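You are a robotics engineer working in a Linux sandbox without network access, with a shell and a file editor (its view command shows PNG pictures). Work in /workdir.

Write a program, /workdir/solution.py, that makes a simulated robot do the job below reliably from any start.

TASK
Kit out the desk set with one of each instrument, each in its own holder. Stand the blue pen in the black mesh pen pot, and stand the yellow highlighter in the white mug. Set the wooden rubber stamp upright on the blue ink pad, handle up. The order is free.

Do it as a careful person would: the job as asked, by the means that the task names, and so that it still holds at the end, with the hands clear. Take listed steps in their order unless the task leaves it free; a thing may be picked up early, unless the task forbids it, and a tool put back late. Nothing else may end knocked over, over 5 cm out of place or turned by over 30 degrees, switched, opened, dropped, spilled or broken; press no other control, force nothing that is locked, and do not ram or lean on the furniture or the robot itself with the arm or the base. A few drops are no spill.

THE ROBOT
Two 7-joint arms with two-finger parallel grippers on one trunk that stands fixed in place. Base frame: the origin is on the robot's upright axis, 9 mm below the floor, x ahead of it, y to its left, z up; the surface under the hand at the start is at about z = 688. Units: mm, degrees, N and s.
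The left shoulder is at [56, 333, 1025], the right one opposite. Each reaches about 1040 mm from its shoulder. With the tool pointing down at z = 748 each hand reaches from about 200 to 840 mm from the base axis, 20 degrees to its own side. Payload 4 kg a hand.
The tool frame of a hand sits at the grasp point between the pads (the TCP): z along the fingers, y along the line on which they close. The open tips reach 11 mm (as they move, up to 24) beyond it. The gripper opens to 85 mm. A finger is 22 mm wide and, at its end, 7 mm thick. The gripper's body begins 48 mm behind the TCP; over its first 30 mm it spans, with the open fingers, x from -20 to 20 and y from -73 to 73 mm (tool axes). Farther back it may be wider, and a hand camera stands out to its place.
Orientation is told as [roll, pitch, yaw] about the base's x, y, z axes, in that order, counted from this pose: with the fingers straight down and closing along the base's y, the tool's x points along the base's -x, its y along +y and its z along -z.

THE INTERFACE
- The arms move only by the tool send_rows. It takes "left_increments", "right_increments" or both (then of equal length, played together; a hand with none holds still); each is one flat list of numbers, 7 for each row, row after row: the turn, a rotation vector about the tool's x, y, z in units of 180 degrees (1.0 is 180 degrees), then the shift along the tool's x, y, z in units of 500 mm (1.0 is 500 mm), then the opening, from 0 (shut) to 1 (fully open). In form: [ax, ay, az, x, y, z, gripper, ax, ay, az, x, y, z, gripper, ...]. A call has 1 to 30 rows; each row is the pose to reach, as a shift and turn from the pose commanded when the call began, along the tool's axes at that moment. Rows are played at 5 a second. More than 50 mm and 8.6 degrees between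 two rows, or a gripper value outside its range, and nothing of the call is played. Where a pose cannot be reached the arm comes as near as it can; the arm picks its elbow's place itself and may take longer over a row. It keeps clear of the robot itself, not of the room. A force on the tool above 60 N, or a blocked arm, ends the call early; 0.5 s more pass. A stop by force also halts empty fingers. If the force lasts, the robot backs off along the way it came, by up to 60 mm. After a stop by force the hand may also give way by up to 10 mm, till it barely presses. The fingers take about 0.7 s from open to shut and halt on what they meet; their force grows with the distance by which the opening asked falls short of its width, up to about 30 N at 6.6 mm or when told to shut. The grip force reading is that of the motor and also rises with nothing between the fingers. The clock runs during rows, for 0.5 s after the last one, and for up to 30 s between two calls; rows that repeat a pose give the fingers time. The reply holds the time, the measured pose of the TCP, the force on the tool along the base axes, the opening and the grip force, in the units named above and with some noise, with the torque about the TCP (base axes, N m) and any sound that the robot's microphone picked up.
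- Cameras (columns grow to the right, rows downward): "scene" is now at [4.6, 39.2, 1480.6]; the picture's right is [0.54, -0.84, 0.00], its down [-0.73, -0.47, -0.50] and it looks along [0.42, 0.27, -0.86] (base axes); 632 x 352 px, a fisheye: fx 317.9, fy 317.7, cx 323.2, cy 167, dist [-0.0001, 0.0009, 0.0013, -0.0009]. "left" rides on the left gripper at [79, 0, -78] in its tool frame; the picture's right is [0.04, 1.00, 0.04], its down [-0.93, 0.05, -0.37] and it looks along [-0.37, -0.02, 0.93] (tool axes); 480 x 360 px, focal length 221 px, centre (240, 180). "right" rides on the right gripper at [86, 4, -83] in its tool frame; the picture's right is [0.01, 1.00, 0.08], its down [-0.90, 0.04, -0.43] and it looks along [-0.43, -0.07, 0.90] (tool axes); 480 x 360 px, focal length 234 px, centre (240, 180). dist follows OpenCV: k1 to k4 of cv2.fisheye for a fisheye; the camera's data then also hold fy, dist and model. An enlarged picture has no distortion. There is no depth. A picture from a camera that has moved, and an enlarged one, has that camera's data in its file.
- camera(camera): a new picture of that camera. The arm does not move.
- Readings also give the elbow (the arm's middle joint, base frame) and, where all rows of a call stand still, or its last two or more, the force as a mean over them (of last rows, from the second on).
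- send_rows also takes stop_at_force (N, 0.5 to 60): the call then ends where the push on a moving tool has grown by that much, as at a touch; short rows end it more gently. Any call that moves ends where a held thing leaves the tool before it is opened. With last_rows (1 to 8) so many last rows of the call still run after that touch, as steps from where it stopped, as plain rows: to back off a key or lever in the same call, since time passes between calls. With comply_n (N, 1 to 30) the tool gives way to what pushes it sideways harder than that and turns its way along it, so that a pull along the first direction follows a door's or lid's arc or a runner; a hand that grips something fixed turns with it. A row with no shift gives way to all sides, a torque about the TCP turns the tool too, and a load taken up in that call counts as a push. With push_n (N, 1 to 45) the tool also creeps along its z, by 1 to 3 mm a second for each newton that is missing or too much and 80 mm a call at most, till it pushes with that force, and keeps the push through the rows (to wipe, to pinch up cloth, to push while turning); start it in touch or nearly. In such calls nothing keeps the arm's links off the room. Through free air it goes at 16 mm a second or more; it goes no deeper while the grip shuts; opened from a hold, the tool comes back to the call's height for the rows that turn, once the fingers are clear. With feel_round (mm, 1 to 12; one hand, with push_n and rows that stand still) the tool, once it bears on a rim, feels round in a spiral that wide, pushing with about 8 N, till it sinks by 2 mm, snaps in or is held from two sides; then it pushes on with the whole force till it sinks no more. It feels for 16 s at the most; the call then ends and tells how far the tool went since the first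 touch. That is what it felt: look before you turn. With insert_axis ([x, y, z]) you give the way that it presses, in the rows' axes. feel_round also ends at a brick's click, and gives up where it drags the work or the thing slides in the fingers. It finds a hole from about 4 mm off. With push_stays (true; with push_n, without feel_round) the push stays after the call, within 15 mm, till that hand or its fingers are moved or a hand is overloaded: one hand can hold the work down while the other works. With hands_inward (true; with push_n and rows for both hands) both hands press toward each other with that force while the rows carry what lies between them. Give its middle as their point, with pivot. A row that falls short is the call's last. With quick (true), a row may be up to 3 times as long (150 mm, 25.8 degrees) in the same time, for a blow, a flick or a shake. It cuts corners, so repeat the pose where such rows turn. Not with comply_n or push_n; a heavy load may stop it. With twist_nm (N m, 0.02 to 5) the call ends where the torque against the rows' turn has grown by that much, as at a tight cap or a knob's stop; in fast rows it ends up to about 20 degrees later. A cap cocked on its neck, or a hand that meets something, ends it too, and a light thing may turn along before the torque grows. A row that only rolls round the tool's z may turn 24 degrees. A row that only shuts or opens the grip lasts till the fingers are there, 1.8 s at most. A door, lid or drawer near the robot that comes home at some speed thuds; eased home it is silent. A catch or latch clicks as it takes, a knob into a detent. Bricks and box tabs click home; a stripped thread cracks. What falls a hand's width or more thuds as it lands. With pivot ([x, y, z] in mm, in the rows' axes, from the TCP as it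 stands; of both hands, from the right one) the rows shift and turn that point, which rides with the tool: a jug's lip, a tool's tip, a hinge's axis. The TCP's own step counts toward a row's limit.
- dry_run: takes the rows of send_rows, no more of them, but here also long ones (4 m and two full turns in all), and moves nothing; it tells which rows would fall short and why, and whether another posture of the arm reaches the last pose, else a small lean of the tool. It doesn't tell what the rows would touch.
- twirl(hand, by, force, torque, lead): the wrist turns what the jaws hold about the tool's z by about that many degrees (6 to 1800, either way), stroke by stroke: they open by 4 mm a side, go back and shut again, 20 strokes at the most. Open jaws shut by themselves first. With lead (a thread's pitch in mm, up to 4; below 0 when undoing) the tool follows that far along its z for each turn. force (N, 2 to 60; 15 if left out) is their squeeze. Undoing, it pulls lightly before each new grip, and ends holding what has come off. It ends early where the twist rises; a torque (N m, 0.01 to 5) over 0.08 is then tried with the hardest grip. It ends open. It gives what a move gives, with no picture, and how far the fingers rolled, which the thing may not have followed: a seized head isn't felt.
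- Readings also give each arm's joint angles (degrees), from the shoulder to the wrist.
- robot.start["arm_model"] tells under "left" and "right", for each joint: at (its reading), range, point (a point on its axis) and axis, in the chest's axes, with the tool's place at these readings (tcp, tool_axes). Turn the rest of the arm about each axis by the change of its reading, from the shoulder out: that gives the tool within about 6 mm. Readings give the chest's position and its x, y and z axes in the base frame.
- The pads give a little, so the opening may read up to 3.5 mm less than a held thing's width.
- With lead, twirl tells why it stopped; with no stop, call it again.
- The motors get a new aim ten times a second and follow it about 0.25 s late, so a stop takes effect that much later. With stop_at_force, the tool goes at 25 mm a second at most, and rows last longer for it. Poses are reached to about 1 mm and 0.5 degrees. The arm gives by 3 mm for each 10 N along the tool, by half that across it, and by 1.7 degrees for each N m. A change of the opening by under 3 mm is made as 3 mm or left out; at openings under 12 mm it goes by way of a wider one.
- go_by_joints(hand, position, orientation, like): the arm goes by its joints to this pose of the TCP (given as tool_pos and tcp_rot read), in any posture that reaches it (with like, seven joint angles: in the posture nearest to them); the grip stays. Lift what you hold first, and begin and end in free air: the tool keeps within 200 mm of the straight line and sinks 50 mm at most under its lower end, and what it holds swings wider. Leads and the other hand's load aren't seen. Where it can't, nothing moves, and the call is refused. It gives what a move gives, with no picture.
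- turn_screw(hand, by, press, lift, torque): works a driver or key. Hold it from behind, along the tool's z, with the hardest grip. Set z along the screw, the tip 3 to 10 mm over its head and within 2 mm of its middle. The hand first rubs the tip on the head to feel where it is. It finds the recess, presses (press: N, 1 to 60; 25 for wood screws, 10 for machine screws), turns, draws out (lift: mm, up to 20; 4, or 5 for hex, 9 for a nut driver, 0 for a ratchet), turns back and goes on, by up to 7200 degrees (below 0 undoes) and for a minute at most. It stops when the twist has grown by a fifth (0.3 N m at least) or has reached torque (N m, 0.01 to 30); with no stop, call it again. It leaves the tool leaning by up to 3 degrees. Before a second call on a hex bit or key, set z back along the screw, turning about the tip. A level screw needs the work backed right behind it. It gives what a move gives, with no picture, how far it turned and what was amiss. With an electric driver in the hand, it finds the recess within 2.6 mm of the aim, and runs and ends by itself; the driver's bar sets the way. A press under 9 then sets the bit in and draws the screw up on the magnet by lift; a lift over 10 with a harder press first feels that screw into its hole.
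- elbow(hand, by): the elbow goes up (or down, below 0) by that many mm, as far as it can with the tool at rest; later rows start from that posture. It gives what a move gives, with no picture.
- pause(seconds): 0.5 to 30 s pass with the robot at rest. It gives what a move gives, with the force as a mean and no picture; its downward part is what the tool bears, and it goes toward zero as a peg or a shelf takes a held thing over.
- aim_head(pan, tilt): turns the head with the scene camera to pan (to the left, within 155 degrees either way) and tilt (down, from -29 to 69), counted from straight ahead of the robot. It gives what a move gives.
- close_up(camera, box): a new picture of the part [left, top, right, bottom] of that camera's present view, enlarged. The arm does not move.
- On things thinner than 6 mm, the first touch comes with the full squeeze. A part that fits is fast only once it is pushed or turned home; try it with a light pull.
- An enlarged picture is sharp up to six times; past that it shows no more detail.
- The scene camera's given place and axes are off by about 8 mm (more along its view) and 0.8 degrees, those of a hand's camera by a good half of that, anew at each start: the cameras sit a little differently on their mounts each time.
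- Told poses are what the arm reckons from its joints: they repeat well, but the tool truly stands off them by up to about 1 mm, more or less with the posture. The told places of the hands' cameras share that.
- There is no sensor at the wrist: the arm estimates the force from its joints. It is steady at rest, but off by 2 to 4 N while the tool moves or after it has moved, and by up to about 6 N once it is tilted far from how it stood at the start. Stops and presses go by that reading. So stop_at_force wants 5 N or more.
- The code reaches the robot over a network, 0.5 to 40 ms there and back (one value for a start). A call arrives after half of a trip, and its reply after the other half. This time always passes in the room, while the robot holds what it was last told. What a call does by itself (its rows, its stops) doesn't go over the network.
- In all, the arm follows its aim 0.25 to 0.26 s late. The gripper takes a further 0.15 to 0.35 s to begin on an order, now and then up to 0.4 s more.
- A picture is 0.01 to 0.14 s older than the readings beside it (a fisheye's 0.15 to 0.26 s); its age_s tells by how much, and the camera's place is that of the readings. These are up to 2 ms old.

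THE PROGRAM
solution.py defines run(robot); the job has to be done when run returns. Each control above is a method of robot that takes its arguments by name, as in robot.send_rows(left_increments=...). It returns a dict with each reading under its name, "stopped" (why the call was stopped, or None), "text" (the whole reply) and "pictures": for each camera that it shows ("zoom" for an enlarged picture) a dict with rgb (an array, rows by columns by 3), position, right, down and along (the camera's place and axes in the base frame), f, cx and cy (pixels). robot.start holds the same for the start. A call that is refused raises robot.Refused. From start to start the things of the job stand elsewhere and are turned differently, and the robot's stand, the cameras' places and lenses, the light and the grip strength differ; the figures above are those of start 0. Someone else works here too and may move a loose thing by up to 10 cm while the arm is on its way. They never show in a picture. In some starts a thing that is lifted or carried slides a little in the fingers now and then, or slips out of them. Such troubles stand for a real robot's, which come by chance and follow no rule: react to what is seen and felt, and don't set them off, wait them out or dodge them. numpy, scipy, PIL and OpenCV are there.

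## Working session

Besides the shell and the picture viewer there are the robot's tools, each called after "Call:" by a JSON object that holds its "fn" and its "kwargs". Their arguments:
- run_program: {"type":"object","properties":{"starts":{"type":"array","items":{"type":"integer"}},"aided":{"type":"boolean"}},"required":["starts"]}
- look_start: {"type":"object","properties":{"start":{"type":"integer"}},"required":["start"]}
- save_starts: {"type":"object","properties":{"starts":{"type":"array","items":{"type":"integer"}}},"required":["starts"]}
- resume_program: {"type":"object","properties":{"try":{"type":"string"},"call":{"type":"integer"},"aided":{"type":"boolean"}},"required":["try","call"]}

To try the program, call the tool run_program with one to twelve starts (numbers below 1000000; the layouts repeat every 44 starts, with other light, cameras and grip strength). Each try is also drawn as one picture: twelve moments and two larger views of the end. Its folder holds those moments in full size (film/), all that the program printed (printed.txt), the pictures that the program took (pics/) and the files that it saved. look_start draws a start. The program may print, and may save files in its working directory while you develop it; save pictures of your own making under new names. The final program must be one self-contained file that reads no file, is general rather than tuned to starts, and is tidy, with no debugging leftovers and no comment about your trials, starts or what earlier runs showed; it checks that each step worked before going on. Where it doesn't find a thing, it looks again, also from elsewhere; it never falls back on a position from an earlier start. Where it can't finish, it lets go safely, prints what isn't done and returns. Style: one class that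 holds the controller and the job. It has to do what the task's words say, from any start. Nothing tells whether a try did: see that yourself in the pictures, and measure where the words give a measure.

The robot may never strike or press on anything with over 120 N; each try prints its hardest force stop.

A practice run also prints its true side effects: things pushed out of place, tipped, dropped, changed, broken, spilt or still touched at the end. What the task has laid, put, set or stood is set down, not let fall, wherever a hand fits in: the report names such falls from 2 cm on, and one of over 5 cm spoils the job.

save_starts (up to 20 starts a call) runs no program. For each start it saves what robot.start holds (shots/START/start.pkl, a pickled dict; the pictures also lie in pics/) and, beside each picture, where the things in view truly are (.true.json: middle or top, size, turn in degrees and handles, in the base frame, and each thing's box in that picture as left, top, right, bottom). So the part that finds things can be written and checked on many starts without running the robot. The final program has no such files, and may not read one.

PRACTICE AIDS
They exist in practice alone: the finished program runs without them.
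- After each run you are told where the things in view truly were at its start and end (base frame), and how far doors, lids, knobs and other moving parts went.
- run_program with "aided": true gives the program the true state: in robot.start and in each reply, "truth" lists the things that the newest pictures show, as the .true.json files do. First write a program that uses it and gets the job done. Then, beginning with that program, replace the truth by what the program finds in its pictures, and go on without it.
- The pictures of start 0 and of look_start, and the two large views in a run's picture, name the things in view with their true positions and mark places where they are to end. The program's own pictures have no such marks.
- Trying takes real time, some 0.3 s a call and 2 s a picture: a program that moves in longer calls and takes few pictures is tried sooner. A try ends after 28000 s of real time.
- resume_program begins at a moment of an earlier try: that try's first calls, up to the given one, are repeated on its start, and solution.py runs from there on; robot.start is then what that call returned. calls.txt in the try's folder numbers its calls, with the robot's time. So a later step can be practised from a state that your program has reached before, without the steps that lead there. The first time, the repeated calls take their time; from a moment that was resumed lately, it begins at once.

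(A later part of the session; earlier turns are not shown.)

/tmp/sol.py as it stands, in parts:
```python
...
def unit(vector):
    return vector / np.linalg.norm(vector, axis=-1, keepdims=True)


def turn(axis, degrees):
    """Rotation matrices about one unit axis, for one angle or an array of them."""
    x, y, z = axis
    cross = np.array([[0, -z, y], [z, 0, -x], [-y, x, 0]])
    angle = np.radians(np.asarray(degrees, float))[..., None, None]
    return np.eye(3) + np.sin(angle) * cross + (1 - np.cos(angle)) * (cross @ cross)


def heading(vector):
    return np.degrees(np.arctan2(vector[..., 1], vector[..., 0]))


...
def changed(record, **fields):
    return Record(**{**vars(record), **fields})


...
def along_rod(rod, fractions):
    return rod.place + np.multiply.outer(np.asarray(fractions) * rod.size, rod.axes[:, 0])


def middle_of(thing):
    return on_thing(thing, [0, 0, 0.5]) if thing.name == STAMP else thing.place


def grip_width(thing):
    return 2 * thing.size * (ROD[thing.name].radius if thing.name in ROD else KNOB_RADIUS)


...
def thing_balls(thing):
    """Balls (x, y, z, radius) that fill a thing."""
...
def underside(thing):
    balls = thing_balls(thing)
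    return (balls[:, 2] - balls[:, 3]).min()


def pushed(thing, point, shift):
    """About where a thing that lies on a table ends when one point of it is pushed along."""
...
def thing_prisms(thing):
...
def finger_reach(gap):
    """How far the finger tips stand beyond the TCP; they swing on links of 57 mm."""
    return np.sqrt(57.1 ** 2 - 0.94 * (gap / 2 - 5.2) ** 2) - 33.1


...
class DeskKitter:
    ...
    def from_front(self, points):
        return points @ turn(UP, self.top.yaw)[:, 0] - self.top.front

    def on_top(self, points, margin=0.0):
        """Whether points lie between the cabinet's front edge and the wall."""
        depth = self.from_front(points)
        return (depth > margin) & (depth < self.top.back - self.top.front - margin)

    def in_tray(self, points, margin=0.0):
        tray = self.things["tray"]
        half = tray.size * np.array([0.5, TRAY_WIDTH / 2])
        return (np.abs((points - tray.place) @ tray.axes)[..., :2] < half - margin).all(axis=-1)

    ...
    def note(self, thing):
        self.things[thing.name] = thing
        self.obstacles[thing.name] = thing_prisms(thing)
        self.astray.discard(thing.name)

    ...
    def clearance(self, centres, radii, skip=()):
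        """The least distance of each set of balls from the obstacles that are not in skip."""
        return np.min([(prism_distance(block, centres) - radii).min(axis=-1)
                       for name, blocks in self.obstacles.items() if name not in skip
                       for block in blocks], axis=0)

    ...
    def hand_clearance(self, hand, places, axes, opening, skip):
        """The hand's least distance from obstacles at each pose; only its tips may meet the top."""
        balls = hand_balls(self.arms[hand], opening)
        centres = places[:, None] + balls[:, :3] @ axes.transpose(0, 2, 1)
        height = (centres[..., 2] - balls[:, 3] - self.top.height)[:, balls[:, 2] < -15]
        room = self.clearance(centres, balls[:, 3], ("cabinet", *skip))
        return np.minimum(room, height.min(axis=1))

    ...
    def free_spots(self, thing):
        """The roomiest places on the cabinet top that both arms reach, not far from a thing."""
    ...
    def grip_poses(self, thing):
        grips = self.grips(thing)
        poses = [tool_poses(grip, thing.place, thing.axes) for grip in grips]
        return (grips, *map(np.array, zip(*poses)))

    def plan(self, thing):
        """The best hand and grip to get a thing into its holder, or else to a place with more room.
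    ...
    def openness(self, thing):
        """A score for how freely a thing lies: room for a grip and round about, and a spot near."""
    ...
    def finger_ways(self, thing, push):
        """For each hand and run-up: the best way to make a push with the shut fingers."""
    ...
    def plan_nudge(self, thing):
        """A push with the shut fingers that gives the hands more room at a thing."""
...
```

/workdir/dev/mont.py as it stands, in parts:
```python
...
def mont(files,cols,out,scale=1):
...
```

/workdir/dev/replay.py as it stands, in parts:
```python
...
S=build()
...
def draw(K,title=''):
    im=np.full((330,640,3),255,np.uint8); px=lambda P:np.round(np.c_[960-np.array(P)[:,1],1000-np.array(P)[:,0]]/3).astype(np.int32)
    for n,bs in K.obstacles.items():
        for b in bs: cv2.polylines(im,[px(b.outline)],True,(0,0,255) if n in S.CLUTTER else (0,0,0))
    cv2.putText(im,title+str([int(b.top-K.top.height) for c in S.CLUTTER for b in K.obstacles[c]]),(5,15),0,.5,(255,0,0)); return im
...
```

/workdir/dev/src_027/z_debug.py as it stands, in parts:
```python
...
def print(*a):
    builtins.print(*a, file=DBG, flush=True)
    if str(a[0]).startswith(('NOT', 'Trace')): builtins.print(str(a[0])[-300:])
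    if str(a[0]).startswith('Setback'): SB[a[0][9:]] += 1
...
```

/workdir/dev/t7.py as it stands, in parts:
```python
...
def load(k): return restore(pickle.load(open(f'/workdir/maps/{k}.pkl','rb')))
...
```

```bash
cd /workdir; cp dev/final_028.py solution.py; cut -c1-260 runs/029_start39/dbg.txt | head -90
```

```text
#122 t101 find_cup(0.9s) mug [ 584.6 -113.2  694.4] r 39.3 m 0.90 ERR [-0.7 -0.4  1.6] n4
#122 t101 find_cup(0.1s) mug [ 584.6 -113.2  694.2] r 39.4 m 0.90 ERR [-0.7 -0.3  1.5] n4
#122 t101 find_cup(0.5s) pen pot [ 483.4 -116.3  694.2] r 38.6 m 0.58 ERR [ 1.4 -1.3  0.7] n4
#122 t101 find_loose(0.7s) stamp [678.9  95.4 725.6] yaw 73 zz 1.00 sz 71 m 0.85 ERR [ 2.9 -1.6 -0.4] dyaw -180 tilt 0
#122 t101 find_loose(0.3s) highlighter [ 398.  -301.3  698.1] yaw 95 zz 1.00 sz 122 m 0.93 ERR [1.  0.7 0.1] dyaw 0 tilt 0
#122 t101 find_loose(0.3s) pen [354.9 222.4 694.7] yaw 98 zz 1.00 sz 137 m 0.81 ERR [-1.1 -0.6  0.7] dyaw -1 tilt 0
#122 t101 survey(14.7s) {'height': np.float64(690.0188506783668), 'yaw': np.float64(6.5), 'front': np.float64(330.0), 'back': np.float64(752.0)} tray [ 547.3 -192.6  690. ] 321 m 0.45 clutter [352, 31, 281] ink pad [ 585.8 -253.5  706.2] yaw 97 zz 1.00 sz 91 m
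#122 t101 plan(0.5s) stamp right cost 19.8 gripcost 1.7 pitch 20 open 50 aside False q [ 38.  59.   0.  54.  10.  49. 152.]
#128 t118 follow(0.0s) stamp [677.5  97.  725.6] yaw 73 zz 1.00 sz 71 m 0.86 ERR [ 1.5 -0.  -0.4] dyaw 180 tilt 0
#130 t121 follow(0.0s) stamp [674.   96.1 725.6] yaw 73 zz 1.00 sz 71 m 0.82 ERR [-2.  -0.9 -0.4] dyaw 180 tilt 0
#132 t122 follow(0.1s) stamp [673.6  96.6 725.6] yaw 65 zz 1.00 sz 71 m 0.82 ERR [-2.4 -0.4 -0.4] dyaw 172 tilt 0
#134 t127 descend(0.0s) 0.7 F [0.9, 0.7, 0.6] False
#135 t127 follow(0.0s) stamp [672.9  96.1 725.6] yaw 70 zz 1.00 sz 71 m 0.86 ERR [-3.1 -0.9 -0.4] dyaw 177 tilt 0
#138 t131 pick_up(0.3s) gap 28.8 of 28.4 held [21.2 -0.  58. ]
#144 t132 inspect_hold(0.2s) gap 28.5 held [19.2 -0.2 61.2] pitch 20.5 stamp [675.8  96.1 798.1] yaw 73 zz 1.00 sz 71 m 0.88 ERR [-0.2 -0.9 -2.9] dyaw 180 tilt 0
#155 t146 inspect_hold(0.2s) gap 28.8 held [19.2 -0.2 61.2] pitch 20.5 stamp [ 585.8 -253.3  819. ] yaw -83 zz 1.00 sz 71 m 0.88 ERR [-0.2  0.7 -3. ] dyaw 180 tilt 2
#160 t147 follow_holder(0.1s) True ink pad [ 587.1 -252.7  706.2] yaw 96 zz 1.00 sz 91 m 0.78 ERR [1.1 0.3 0.2] dyaw -1 tilt None
#167 t150 inspect_hold(0.2s) gap 29.1 held [19.2 -0.2 61.2] pitch 20.5 stamp [ 587.4 -252.6  801. ] yaw -84 zz 1.00 sz 71 m 0.88 ERR [ 0.4  0.4 -3. ] dyaw -180 tilt 2
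#172 t151 follow_holder(0.1s) True ink pad [ 587.1 -252.7  706.2] yaw 96 zz 1.00 sz 91 m 0.78 ERR [1.1 0.3 0.2] dyaw -1 tilt None
#175 t159 descend(0.0s) -3.7 F [0.7, 0.1, 1.2] True
#177 t163 let_go(0.0s) 
#182 t164 find_on_pad(0.2s) stamp [ 588.3 -253.4  742.9] yaw 97 zz 1.00 sz 71 m 0.77 ERR [1.3 0.6 0.9] dyaw 1 tilt 0['scene', 'right', 'left']
#186 t172 plan(0.0s) highlighter NONE
#186 t172 plan_nudge(4.9s) left 22 start [ 338.3 -306.7  714.3] shift [75.7  6.9  0. ] z [ 0.  0. -1.] x [1.  0.1 0. ]
#195 t200 descend(0.0s) -11.5 F [0.9, 0.4, -0.2] False
#209 t221 find_loose(0.1s) highlighter [ 398.1 -301.2  698.2] yaw 94 zz 1.00 sz 122 m 0.78 ERR [1.1 0.8 0.2] dyaw -1 tilt 0
#209 t221 plan(0.0s) highlighter NONE
#209 t221 plan_nudge(4.7s) left 22 start [ 338.3 -305.7  714.3] shift [75.8  5.8  0. ] z [ 0.  0. -1.] x [1.  0.1 0. ]
#218 t250 descend(0.0s) -11.5 F [0.0, 1.4, -0.3] False
#247 t305 find_loose(0.1s) highlighter [ 397.3 -301.9  698.2] yaw 95 zz 1.00 sz 122 m 0.92 ERR [0.3 0.1 0.2] dyaw 0 tilt 0
#247 t305 plan(0.0s) highlighter NONE
#247 t305 plan_nudge(4.8s) left 22 start [ 337.5 -307.4  714.3] shift [75.7  7.   0. ] z [ 0.  0. -1.] x [1.  0.1 0. ]
#256 t334 descend(0.0s) -11.9 F [0.9, -0.8, -0.1] False
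#265 t354 plan(1.5s) pen right cost 22.6 gripcost 0.0 pitch 49 open 31 aside False q [ 41.  47.   0. 107.  90. -33. -41.]
#270 t366 follow(0.0s) pen [354.5 223.7 694.7] yaw 99 zz 1.00 sz 137 m 0.89 ERR [-1.5  0.7  0.7] dyaw -0 tilt 0
#272 t369 follow(0.0s) pen [354.8 224.  694.7] yaw 99 zz 1.00 sz 137 m 0.90 ERR [-1.2  1.   0.7] dyaw -0 tilt 0
#274 t370 follow(0.0s) pen [354.8 223.7 694.7] yaw 99 zz 1.00 sz 137 m 0.91 ERR [-1.2  0.7  0.7] dyaw -0 tilt 0
#275 t375 descend(0.0s) -2.1 F [-0.6, -0.3, 1.3] True
#277 t376 follow(0.0s) pen [355.1 223.8 694.7] yaw 99 zz 1.00 sz 137 m 0.91 ERR [-0.9  0.8  0.7] dyaw -0 tilt 0
   #280 send_rows STOP stopped in row 9 (right hand): the held thing left the tool; the commanded pose is now the measured one
Setback: the pen has slipped from the fingers
#292 t399 find_loose(0.1s) pen [359.4 224.2 694.7] yaw 99 zz 1.00 sz 137 m 0.69 ERR [ 1.4  1.2 -0.3] dyaw 1 tilt 108
#292 t399 plan(1.5s) pen right cost 22.9 gripcost 0.9 pitch 42 open 31 aside False q [ 38.  51.   0. 108.  82. -41. -28.]
#297 t412 follow(0.0s) pen [358.4 222.8 694.7] yaw 99 zz 1.00 sz 137 m 0.83 ERR [ 0.4 -0.2 -0.3] dyaw 1 tilt 108
#299 t414 follow(0.0s) pen [358.5 223.  694.7] yaw 99 zz 1.00 sz 137 m 0.84 ERR [ 0.5  0.  -0.3] dyaw 1 tilt 108
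#301 t416 follow(0.0s) pen [358.8 223.2 694.7] yaw 98 zz 1.00 sz 137 m 0.83 ERR [ 0.8  0.2 -0.3] dyaw 0 tilt 108
#302 t421 descend(0.0s) -2.1 F [-0.5, -0.6, 1.7] True
#304 t422 follow(0.0s) pen [358.6 223.3 694.7] yaw 98 zz 1.00 sz 137 m 0.85 ERR [ 0.6  0.3 -0.3] dyaw 0 tilt 108
#307 t426 pick_up(0.2s) gap 11.2 of 9.3 held [25.8 -0.  58.3]
#313 t427 inspect_hold(0.4s) gap 11.2 held [24.9  0.5 58.3] pitch 42.5 pen [359.5 222.2 769. ] yaw 99 zz 1.00 sz 137 m 0.89 ERR [ 0.5  0.2 -1. ] dyaw 0 tilt 108
   posture off [  3.9  -0.8   5.9  -0.9  17.6  -3.2 -18.7] [ 42.8  35.5  -3.5 110.4  64.8  -1.9   2.7]
#327 t443 inspect_hold(0.3s) gap 9.6 held [20.5  1.  64.9] pitch 32.7 pen [ 499.5 -142.9  888.6] yaw 123 zz 0.02 sz 137 m 0.77 ERR [ 2.5 -2.9 -2.4] dyaw 53 tilt 91
#332 t444 find_cup(0.0s) pen pot [ 483.6 -116.   694.2] r 38.6 m 0.58 ERR [ 1.6 -1.   0.7] n3
#332 t444 follow_holder(0.0s) True 
Traceback (most recent call last):
  File "solution.py", line 1987, in run
    try: DeskKitter(R).run()
         ~~~~~~~~~~~~~~~~~^^
  File "solution.py", line 1906, in run
    if self.pending(name) and not self.attempt(self.put_away, name, glance):
                                  ~~~~~~~~~~~~^^^^^^^^^^^^^^^^^^^^^^^^^^^^^
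  File "solution.py", line 1865, in attempt
    step(*arguments)
    ~~~~^^^^^^^^^^^^
  File "solution.py", line 1884, in put_away
    self.set_down(plan.hand, plan.spots)
    ~~~~~~~~~~~~~^^^^^^^^^^^^^^^^^^^^^^^
  File "solution.py", line 1820, in set_down
    self.inspect_hold(hand)
    ~~~~~~~~~~~~~~~~~^^^^^^
  File "solution.py", line 1966, in f
    t = time.process_time(); r = g(K, *a, **k)
                                 ~^^^^^^^^^^^^
  File "solution.py", line 1772, in inspect_hold
    views = self.unobstructed(thing, self.look(middle_of(thing), 0.85 * thing.size))
                                     ~~~~~~~~~^^^^^^^^^^^^^^^^^^^^^^^^^^^^^^^^^^^^^
  File "solution.py", line 771, in look
    return [view for camera in self.mount_error for view in self.zoom(camera, point, radius)]
                                                            ~~~~~~~~~^^^^^^^^^^^^^^^^^^^^^^^
  File "solution.py", line 749, in zoom
    self.readings = self.robot.aim_head(pan=float(heading(sight)), tilt=float(tilt))
                    ^^^^^^^^^^^^^^^^^^^
  File "solution.py", line 1995, in _cap
    if len(s.log) > 335: raise KeyError('cap')
                         ^^^^^^^^^^^^^^^^^^^^^
KeyError: 'cap'

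calls 336 time 445.6
```

```bash
cd /workdir && python3 dev/replay.py 029_start39; cat dev/drops.py; ls maps
```

```text
import pickle,sys,glob,numpy as np
np.set_printoptions(precision=0,suppress=True,linewidth=200)
N=('pen','highlighter','rubber stamp')
for d in sys.argv[1:]:
    st,L=pickle.load(open(f'/workdir/runs/{d}/log.pkl','rb')); T={}; held=None; seq=''; prev=st; lines=[]; top=None
    for i,(n,kw,r) in enumerate(L):
        if isinstance(r,str): continue
        for t in r.get('truth') or []:
            if 'centre' in t: T[t['name']]=t
        if top is None and 'rubber stamp' in T: top=T['rubber stamp']['foot_top_z'][0]
        if 'left_tool_pos' not in r or n in('aim_head','pause'): continue
        h=kw.get('hand') or ('left' if 'left_increments' in kw else 'right'); p=np.array(r[h+'_tool_pos'])
        if n=='send_rows' and kw[h+'_increments'][6]==0 and not held and r[h+'_finger_gap']>4 and prev[h+'_finger_gap']>r[h+'_finger_gap']+3:
            held=min(N,key=lambda k:np.linalg.norm(T[k]['centre']-p)); F=r[h+'_grasp_force']; g=r[h+'_finger_gap']
        elif held and r[h+'_finger_gap']<4:
            a=np.array(T[held]['centre']); end=None
            for _,_,q in L[i+1:i+45]:
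                if isinstance(q,str): continue
                for t in q.get('truth') or []:
                    if t['name']==held and end is None and q.get('time',0)>r['time']+1.5: end=np.array(t['centre'])
            lines.append(f"   {held[:3]} g{g:.0f} {n[:4]} h{p[2]-top:.0f} hand{p[:2]} "+(f"end{end-[0,0,top]} d{np.linalg.norm((end-p)[:2]):.0f}" if end is not None else ''))
            seq+=held[0].upper(); held=None
        elif held and n=='send_rows' and kw[h+'_increments'][6]>0: seq+=held[0]; held=None
        prev=r
    print(d,seq,'F',F); print('\n'.join(lines),end='\n' if lines else '')
0.pkl
1.pkl
10.pkl
11.pkl
12.pkl
13.pkl
14.pkl
15.pkl
16.pkl
17.pkl
18.pkl
19.pkl
2.pkl
20.pkl
21.pkl
22.pkl
24.pkl
3.pkl
39.pkl
4.pkl
5.pkl
6.pkl
65.pkl
7.pkl
8.pkl
9.pkl
r_017_start11.pkl
r_017_start12.pkl
r_017_start13.pkl
r_017_start14.pkl
r_017_start16.pkl
r_017_start17.pkl
r_017_start19.pkl
r_017_start20.pkl
r_017_start21.pkl
r_017_start22.pkl
r_017_start24.pkl
r_019_start22.pkl
r_019_start23.pkl
r_019_start25.pkl
r_019_start26.pkl
r_019_start27.pkl
r_019_start28.pkl
r_019_start29.pkl
r_019_start30.pkl
r_019_start31.pkl
r_022_start65.pkl
```

```bash
cd /workdir && grep -l "plan_nudge" dev/*.py; for f in $(grep -l "plan_nudge" dev/t*.py); do echo "== $f"; cat $f; done; cat dev/ed.py; cat dev/chk.py
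```

```text
dev/chk.py
dev/e2.py
dev/final_021.py
dev/final_028.py
dev/t10.py
dev/t15.py
dev/t7.py
== dev/t10.py
from t7 import *
from collections import Counter
rng=np.random.default_rng(int(sys.argv[1])); out=[]; C=Counter()
for k in sys.argv[2:]:
    K=load(k); base={n:K.things[n] for n in S.HOLDER}
    for n in S.HOLDER: K.obstacles.pop(n)
    im=draw(K,k); px=lambda P:np.round(np.c_[960-np.array(P)[:,1],1000-np.array(P)[:,0]]/3).astype(np.int32); cnt=0
    while cnt<45:
        n=list(S.HOLDER)[cnt%3]; R=S.turn(S.UP,rng.uniform(0,360))@(S.turn([1,0,0],90) if n=='stamp' else np.eye(3))
        t=S.changed(base[n],place=np.r_[rng.uniform(200,950),rng.uniform(-650,550),0],axes=R)
        tray=bool(K.in_tray(t.place)); t.place[2]=K.top.height+3.7*tray-S.underside(t); b=S.thing_balls(t)
        if not K.on_top(b[:,:3],5).all() or K.clearance(b[:,:3],b[:,3],['cabinet'])<0: continue
        cnt+=1; K.note(t); p=K.plan(t)
        if p: r='aside' if p.spots else 'ok'
        else:
            try: K.plan_nudge(t); r='nudge'
            except RuntimeError: r='none'
        K.obstacles.pop(n); C[n[:3],'tray' if tray else 'top',r]+=1
        col={'ok':(0,160,0),'aside':(255,120,0),'nudge':(0,170,255),'none':(255,0,255)}[r]
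        for q in S.thing_prisms(t): cv2.fillPoly(im,[px(q.outline)],col)
    out.append(im)
mont(out,3,f'm{sys.argv[1]}.png'); print(sorted(C.items()))
== dev/t15.py
from t7 import *
for k,P in ((12,[((749.6,295.3),31,90),((858.9,198),-26,90),((858.9,198),154,90),((888,167.5),-54,90),((888,167.5),126,90)]),(17,[((534,208),116+180,108),((582.7,91.9),136+180,108),((641.7,126.3),-4,90)])):
    K=load(k); K.obstacles.pop('pen')
    for p,yaw,tilt in P:
        R=S.turn(S.UP,yaw)@(S.turn([1,0,0],90) if tilt==90 else S.turn([0,1,0],108)); t=S.changed(K.things['stamp'],axes=R,place=np.zeros(3)); t.place=np.r_[p,0]-S.middle_of(t); t.place[2]+=K.top.height-S.underside(t); K.note(t)
        t0=time.time(); r=K.plan(t); print(k,p,'knob',R[:,2],end=' ')
        if r: print(r.hand,round(r.cost),round(r.grip.cost),bool(r.spots),f'{time.time()-t0:.1f}s'); continue
        try: r=K.plan_nudge(t); print('nudge',r.hand,round(r.cost),r.shift,r.axes[:,2],f'{time.time()-t0:.1f}s')
        except RuntimeError as e: print(e,f'{time.time()-t0:.1f}s')
    print(K.top,K.things['tray'].place)
== dev/t7.py
from replay import *
def setq(K,h,q,gap):
    p,R,_,_=S.forward(K.arms[h],q); K.readings=dict(K.readings); K.readings.update({h+'_joint angles':q,h+'_tool_pos':p[0],h+'_finger_gap':gap,h+'_tcp_rot':S.Rotation.from_matrix(R[0]@S.FINGERS_DOWN).as_euler('xyz',degrees=True)})
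def load(k): return restore(pickle.load(open(f'/workdir/maps/{k}.pkl','rb')))
if __name__=='__main__':
  for k in sys.argv[1:]:
    K=load(k); r0=K.readings
    if k=='14': K.things['pen'].place[:2]=674,356; K.note(K.things['pen'])
    for n in S.HOLDER:
        if n not in K.things: continue
        t=time.time(); K.readings=r0; p=K.plan(K.things[n]); t1=time.time()-t
        if p is None:
            try: r=K.plan_nudge(K.things[n]); print(k,n,'NUDGE',r.hand,round(r.cost),r.start-K.things[n].place,r.shift,r.axes[:,2],r.axes[:,0],f'{time.time()-t:.1f}s')
            except RuntimeError as e: print(k,e,f'{time.time()-t:.1f}s')
            continue
        c,b,q=K.rate_berths(p.hand,[p.grip],[p.joints],p.spots); K.obstacles.pop(n); setq(K,p.hand,p.joints,S.grip_width(p.grip)); K.held[p.hand]=p.grip
        t=time.time(); s=K.route(p.hand,q[0]); K.held[p.hand]=None; P=S.forward(K.arms[p.hand],np.vstack([p.joints,s]))[0]-[0,0,K.top.height]
        print(k,f"{n[:3]} {p.hand[0]} {p.cost:.0f} {'ASIDE' if p.spots else ''} {t1:.1f}s {time.time()-t:.1f}s",' '.join('%d,%d,%d'%tuple(x) for x in P))
def sub(f,*pairs):
    f='/workdir/src/'+f; s=open(f).read()
    for a,b in pairs:
        assert s.count(a)==1,(f,a,s.count(a))
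        s=s.replace(a,b)
    open(f,'w').write(s)
def cut(f,a,b,new):
    f='/workdir/src/'+f; s=open(f).read(); assert s.count(a)==1,(a,s.count(a)); i=s.index(a); j=s.index(b,i+1) if b else len(s)
    open(f,'w').write(s[:i]+new+s[j:])
import sys,pickle,numpy as np,glob,re
for d in sorted(sum([glob.glob(f'/workdir/runs/{a}*') for a in sys.argv[1:]],[])):
    try: st,L=pickle.load(open(d+'/log.pkl','rb'))
    except Exception as e: print(d,e); continue
    T={}; F={}; fm=0
    for n,kw,r in L:
        if isinstance(r,str): continue
        for h in('left','right'): fm=max(fm,np.linalg.norm(r.get(h+'_contact_force',[0])))
        for t in r.get('truth') or []: k=t['name']+('_top' if 'top' in t else ''); T[k]=t; F.setdefault(k,t)
    o=d.split('/')[-1]
    for rod,cup in(('pen','pen pot'),('highlighter','mug')):
        c=T[cup]; a=np.radians(c['yaw']); p=np.array(c['centre'][:2])-np.array([np.cos(a),np.sin(a)])*(c['size'][0]-c['size'][1])/2
        o+=f" {rod[:3]} {np.linalg.norm(T[rod]['centre'][:2]-p)-c['size'][1]/2:.0f} t{90-abs(90-T[rod]['tilt'])} z{T[rod]['foot_top_z'][0]-c['foot_top_z'][0]:.0f}"
    s=T['rubber stamp']; o+=f" stamp {np.linalg.norm(np.subtract(s['centre'],T['ink pad_top']['top'])[:2]):.0f} t{s['tilt']} F{fm:.0f}"
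    o+=' moved '+str({k:round(np.linalg.norm(np.subtract(T[k]['centre'],F[k]['centre']))) for k in T if 'centre' in T[k] and k not in('pen','highlighter','rubber stamp') and np.linalg.norm(np.subtract(T[k]['centre'],F[k]['centre']))>2.5})
    g=open(d+'/dbg.txt').read(); e=[np.linalg.norm(np.array(m.split(),float)) for m in re.findall(r'inspect_hold.*ERR \[(.*?)\]',g)]
    print(o,f"hold err {max(e+[0]):.0f} NONE {len(re.findall('(cup|pad).*NONE',g))} aside {g.count('aside True')} nudge {g.count('plan_nudge')} ref {sum(isinstance(x[2],str) for x in L)} done {g.count('Done:')}")
```

```bash
cd /workdir/dev && cat > t30.py <<'E'
# make a set of poses at which no grip is possible
from t7 import *
rng=np.random.default_rng(5); cases=[]; tot=S.Counter()
for k in (39,0,3,5,7,9,12,15,17,20,22,24):
    K=load(k); base={n:K.things[n] for n in S.HOLDER if n in K.things}
    if len(base)<3: continue
    for n in S.HOLDER: K.obstacles.pop(n)
    cnt=0
    while cnt<90:
        n=list(S.HOLDER)[cnt%3]; up=n=='stamp' and cnt%2
        R=S.turn(S.UP,rng.uniform(0,360))@(S.turn([1,0,0],90) if n=='stamp' and not up else np.eye(3))
        t=S.changed(base[n],place=np.r_[rng.uniform(200,950),rng.uniform(-650,550),0],axes=R)
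        tray=bool(K.in_tray(t.place)); t.place[2]=K.top.height+3.7*tray-S.underside(t); b=S.thing_balls(t)
        if not K.on_top(b[:,:3],5).all() or K.clearance(b[:,:3],b[:,3],['cabinet'])<0: continue
        cnt+=1; K.note(t); tot[n]+=1
        if K.plan(t) is None: cases.append((k,t,tray))
        K.obstacles.pop(n)
    print(k,len(cases),flush=True)
pickle.dump(cases,open('/workdir/maps/hard.pkl','wb')); print(tot,S.Counter((t.name,tr) for _,t,tr in cases))
E
cat > t31.py <<'E'
# play nudges on the hard poses with the push model
from t7 import *
cases=pickle.load(open('/workdir/maps/'+os.environ.get('SET','hard')+'.pkl','rb')); res=[]
ids=list(range(len(cases)))[int(sys.argv[2])::2] if len(sys.argv)==3 else list(map(int,sys.argv[3:]))
for i in ids:
    k,t,tray=cases[i]; K=load(k)
    for n in S.HOLDER: K.obstacles.pop(n)
    hist=[t]; r='loop'; t0=time.time()
    for step in range(6):
        K.note(t)
        if K.plan(t) is not None: r='ok'; break
        try: p=K.plan_nudge(t)
        except RuntimeError: r='none'; break
        toe=p.start+p.axes@[0,0,S.finger_reach(0)-3]; way=S.unit(p.shift)
        if K.from_front(toe)<0: r='offedge'; break
        for s in np.arange(0,np.linalg.norm(p.shift),2):
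            f=toe+s*way
            b=np.c_[S.along_rod(t,np.linspace(-.47,.47,60)),np.full(60,S.grip_width(t)/2)] if t.name in S.ROD else S.thing_balls(t)
            d=np.linalg.norm((b[:,:3]-f)[:,:2],axis=1)-b[:,3]-(8 if t.name in S.ROD else 10)
            if d.min()<0:
                u=S.pushed(t,b[d.argmin(),:3],2*way)
                for it in range(8):
                    c=S.thing_balls(u); cl=K.clearance(c[:,None,:3],c[:,3:],['cabinet',t.name]); j=cl.argmin()
                    if cl[j]>-0.2: break
                    g=np.array([K.clearance(c[j,None,:3]+e,c[j,3],['cabinet',t.name])-cl[j] for e in np.eye(3)*.2])*[1,1,0]
                    if np.linalg.norm(g)<1e-6: break
                    u=S.pushed(u,c[j,:3],-cl[j]*S.unit(g))
                if cl.min()<-0.8: break
                t=u
            if d.min()<-5: break
        hist.append(t)
        if K.from_front(S.middle_of(t))<3: r='fell'; break
    res.append((i,r,hist)); print(i,k,t.name,'tray' if tray else 'top',r,len(hist)-1,f'{time.time()-t0:.0f}s',flush=True)
pickle.dump(res,open(f'/tmp/nudge_{sys.argv[1]}_{sys.argv[2]}.pkl','wb'))
E
OMP_NUM_THREADS=1 timeout 3000 python3 t30.py
```

```text
39 11
0 19
3 25
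5 35
Still running in the background as job /tmp/bash_jobs.1000/01ae0f284fc5 (pid 9132).
```

```bash
sleep 400; cat /tmp/bash_jobs.1000/01ae0f284fc5/stdout; ls /tmp/bash_jobs.1000/01ae0f284fc5
```

```text
39 11
0 19
3 25
5 35
7 42
9 49
12 64
17 66
20 71
22 77
24 85
Counter({'stamp': 330, 'highlighter': 330, 'pen': 330}) Counter({('highlighter', False): 37, ('pen', False): 30, ('stamp', False): 12, ('pen', True): 5, ('stamp', True): 1})
pid
rc
stderr
stdout
waiter
```

```bash
cd /workdir/dev && export OMP_NUM_THREADS=1 OPENBLAS_NUM_THREADS=1 && (python3 t31.py old 0 > /tmp/o0.txt 2>&1 & python3 t31.py old 1 > /tmp/o1.txt 2>&1; wait); cat /tmp/o0.txt /tmp/o1.txt | awk '{print $3,$4,$5}' | sort | uniq -c
```

```text
     20 highlighter top none
      1 highlighter top offedge
     16 highlighter top ok
     12 pen top none
     18 pen top ok
      5 pen tray none
      8 stamp top none
      4 stamp top ok
      1 stamp tray none
```

```bash
cd /workdir/dev && cat > t32.py <<'E'
from t7 import *
cases=pickle.load(open('/workdir/maps/'+os.environ.get('SET','hard')+'.pkl','rb')); res=sum([pickle.load(open(f'/tmp/nudge_{sys.argv[1]}_{j}.pkl','rb')) for j in (0,1)],[])
out={}; px=lambda P:np.round(np.c_[960-np.array(P)[:,1],1000-np.array(P)[:,0]]/3).astype(np.int32)
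for i,r,hist in res:
    k=cases[i][0]
    if k not in out:
        K=load(k); [K.obstacles.pop(n) for n in S.HOLDER]; out[k]=draw(K,str(k))
    col={'ok':(0,160,0),'none':(255,0,255)}.get(r,(0,0,255))
    for q in S.thing_prisms(hist[0]): cv2.fillPoly(out[k],[px(q.outline)],col)
    for h in hist[1:]:
        for q in S.thing_prisms(h): cv2.polylines(out[k],[px(q.outline)],True,col)
    if r!='ok': cv2.putText(out[k],str(i),tuple(px([hist[0].place])[0]+[3,-5]),0,.4,(200,0,0))
mont([o[:, 50:590] for o in out.values()],3,'/tmp/n.png')
E
python3 t32.py old
```

```text
(no output)
```

View /tmp/n.png

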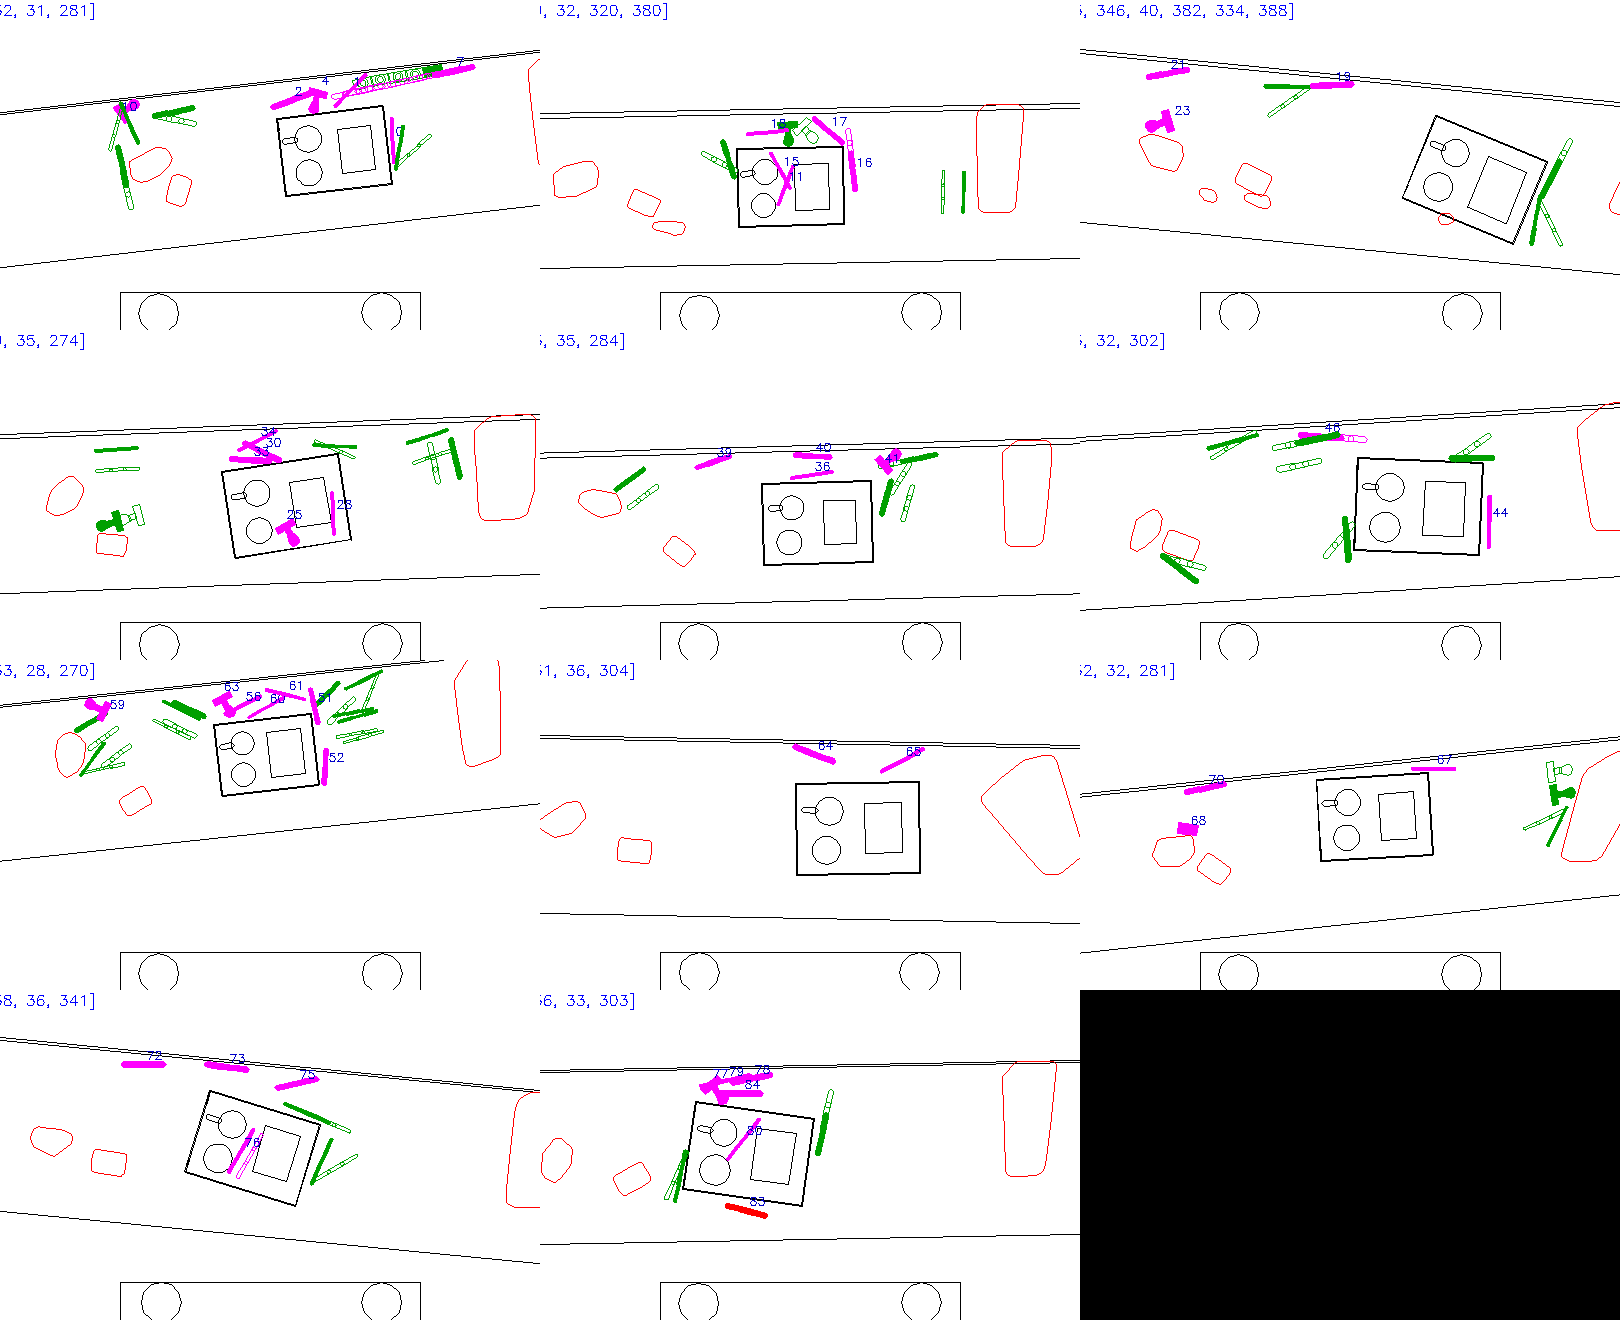

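```bash
cd /workdir/dev && cat > t33.py <<'E'
from t7 import *
cases=pickle.load(open('/workdir/maps/hard.pkl','rb'))
for i in map(int,sys.argv[1:]):
    if i<0: k=-i; K=load(k); t=K.things['highlighter']
    else: k,t,tray=cases[i]; K=load(k)
    for n in S.HOLDER: K.obstacles.pop(n)
    K.note(t); print(i,t.name,t.place,t.axes[:,0])
    def parts(u):
        _,pl,ax=K.grip_poses(u); room=K.hand_clearance('left',pl,ax,S.grip_width(u)+11,[u.name]); b=S.thing_balls(u)
        ar=np.minimum(K.clearance(b[:,None,:3],b[:,3:],['cabinet',u.name]),100)
        return f"room {room.max():.0f} around {ar.mean():.0f} {ar.min():.0f} edge {K.from_front(b[:,:3]).min():.0f} way {np.linalg.norm(S.middle_of(u)-K.free_spots(u)[0]):.0f} open {K.openness(u):.1f}"
    print('   now',parts(t))
    for yaw,sh in((0,-.45),(180,.45)):
        for st in(30,65,100):
            way=S.turn(S.UP,S.heading(t.axes[:,0])+yaw)[:,0]; pt=t.place+sh*t.size*t.axes[:,0]
            o=K.finger_ways(t,S.Record(way=way,point=pt,stroke=st))
            print('  ',yaw,st,parts(S.pushed(t,pt,st*way)),np.array([x.cost for x in o]))
E
OMP_NUM_THREADS=1 python3 t33.py -39 0 44 52 83
```

```text
-39 highlighter [ 398.  -301.3  698.1] [-0.1  1.   0. ]
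   now room -1 around 34 33 edge 30 way 397 open -69.3
   0 30 room -8 around 33 32 edge 31 way 368 open -72.3 [ inf  inf 32.9 26.1 25.8  inf 41.3 29.4 24.5 22.5]
   0 65 room -8 around 32 31 edge 32 way 334 open -67.4 [ inf  inf 33.1 26.3 25.9  inf 41.6 29.7 24.8 22.9]
   0 100 room -7 around 31 30 edge 32 way 301 open -62.6 [ inf  inf 33.3 26.5 26.1  inf 42.  30.1 25.1 23.1]
   180 30 room 16 around 35 33 edge 29 way 426 open -56.7 [ inf 40.5 23.8 17.9 18.3  inf 42.6 30.7 25.2 25.6]
   180 65 room 32 around 39 34 edge 29 way 461 open -60.4 [ inf 40.3 24.5 18.6 18.8  inf 42.8 30.9 25.3 25.7]
   180 100 room 36 around 52 34 edge 28 way 495 open -62.6 [ inf 40.3 25.7 20.3 19.3  inf 43.  31.1 25.2 25.8]
0 pen [ 579.8 -366.6  694.7] [-1. -0.  0.]
   now room -6 around 11 7 edge 143 way 471 open -62.4
   0 30 room -4 around 9 5 edge 113 way 468 open -60.9 [ inf  inf  inf  inf  inf  inf 37.6 29.6 30.7 28.4]
   0 65 room -3 around 6 2 edge 78 way 465 open -60.7 [ inf  inf  inf  inf  inf  inf 40.9 32.6 33.9 31.5]
   0 100 room -3 around 8 2 edge 43 way 464 open -77.7 [ inf  inf  inf  inf  inf  inf 48.  38.6 41.  39.3]
   180 30 room -8 around 13 9 edge 173 way 476 open -64.7 [inf inf inf inf inf inf inf inf inf inf]
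   180 65 room -7 around 16 11 edge 208 way 484 open -64.4 [inf inf inf inf inf inf inf inf inf inf]
   180 100 room 4 around 24 14 edge 243 way 495 open -53.3 [inf inf inf inf inf inf inf inf inf inf]
44 pen [ 426.4 -416.4  769.1] [-1.  0.  0.]
   now room -5 around 20 18 edge 79 way 538 open -68.5
   0 30 room -5 around 20 19 edge 49 way 543 open -84.1 [ inf  inf  inf  inf  inf 55.1 38.3 27.6 27.4 27.8]
   0 65 room 5 around 23 20 edge 14 way 552 open -92.0 [ inf  inf  inf  inf  inf 54.8 38.1 27.5 27.3 27.7]
   0 100 room 30 around 31 19 edge -21 way 563 open -99.5 [ inf  inf  inf  inf  inf 54.6 37.9 27.5 27.3 27.6]
   180 30 room -5 around 19 17 edge 109 way 533 open -67.9 [ inf  inf  inf  inf  inf 67.4 40.7 28.6 25.4 24.8]
   180 65 room -6 around 18 17 edge 144 way 531 open -68.5 [ inf  inf  inf  inf  inf 66.1 40.8 28.7 25.3 24.5]
   180 100 room -7 around 17 15 edge 179 way 530 open -69.4 [ inf  inf  inf  inf  inf 65.6 41.  28.8 25.4 24.6]
52 highlighter [ 680.7 -164.   674. ] [ 1.  -0.1  0. ]
   now room -5 around 17 9 edge 91 way 134 open -18.8
   0 30 room -6 around 22 14 edge 121 way 143 open -19.3 [ inf  inf  inf  inf  inf  inf 51.8 38.9 32.5 28.7]
   0 65 room -4 around 28 20 edge 156 way 135 open -15.1 [ inf  inf  inf  inf  inf  inf 47.4 33.8 29.7 26.1]
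   0 100 room 1 around 34 26 edge 190 way 127 open -7.7 [ inf  inf  inf  inf  inf  inf 42.7 30.2 27.9 26.4]
   180 30 room 1 around 14 8 edge 62 way 132 open -21.7 [ inf  inf  inf  inf  inf  inf 39.4 24.3 20.5 21.9]
   180 65 room 30 around 21 7 edge 27 way 138 open -24.4 [ inf  inf  inf  inf  inf  inf 41.1 26.  22.1 23.3]
   180 100 room 36 around 41 7 edge -7 way 152 open -39.3 [ inf  inf  inf  inf  inf  inf 45.4 30.2 25.6 26.7]
83 highlighter [339.3 192.3 794.4] [-0.2 -1.   0. ]
   now room -6 around 28 22 edge 36 way 314 open -61.3
   0 30 room -8 around 31 25 edge 29 way 288 open -63.1 [ inf  inf 55.4 42.8 47.1  inf  inf 27.9 25.3 26.9]
   0 65 room -6 around 35 29 edge 19 way 259 open -61.2 [ inf  inf 53.8 41.3 45.4  inf  inf 27.1 24.8 26.3]
   0 100 room 11 around 38 33 edge 10 way 231 open -44.9 [ inf  inf 52.6 40.2 44.3  inf  inf 26.6 24.4 25.9]
   180 30 room -6 around 25 19 edge 44 way 341 open -61.2 [ inf 42.6 27.6 20.9 19.1  inf 43.7 24.4 18.  16.4]
   180 65 room -6 around 21 15 edge 53 way 373 open -61.4 [ inf 43.5 28.7 22.  20.1  inf 43.7 25.2 18.7 17.1]
   180 100 room -5 around 17 11 edge 62 way 405 open -61.6 [ inf 44.7 30.  23.3 21.4  inf 44.  26.3 19.8 18.1]
```

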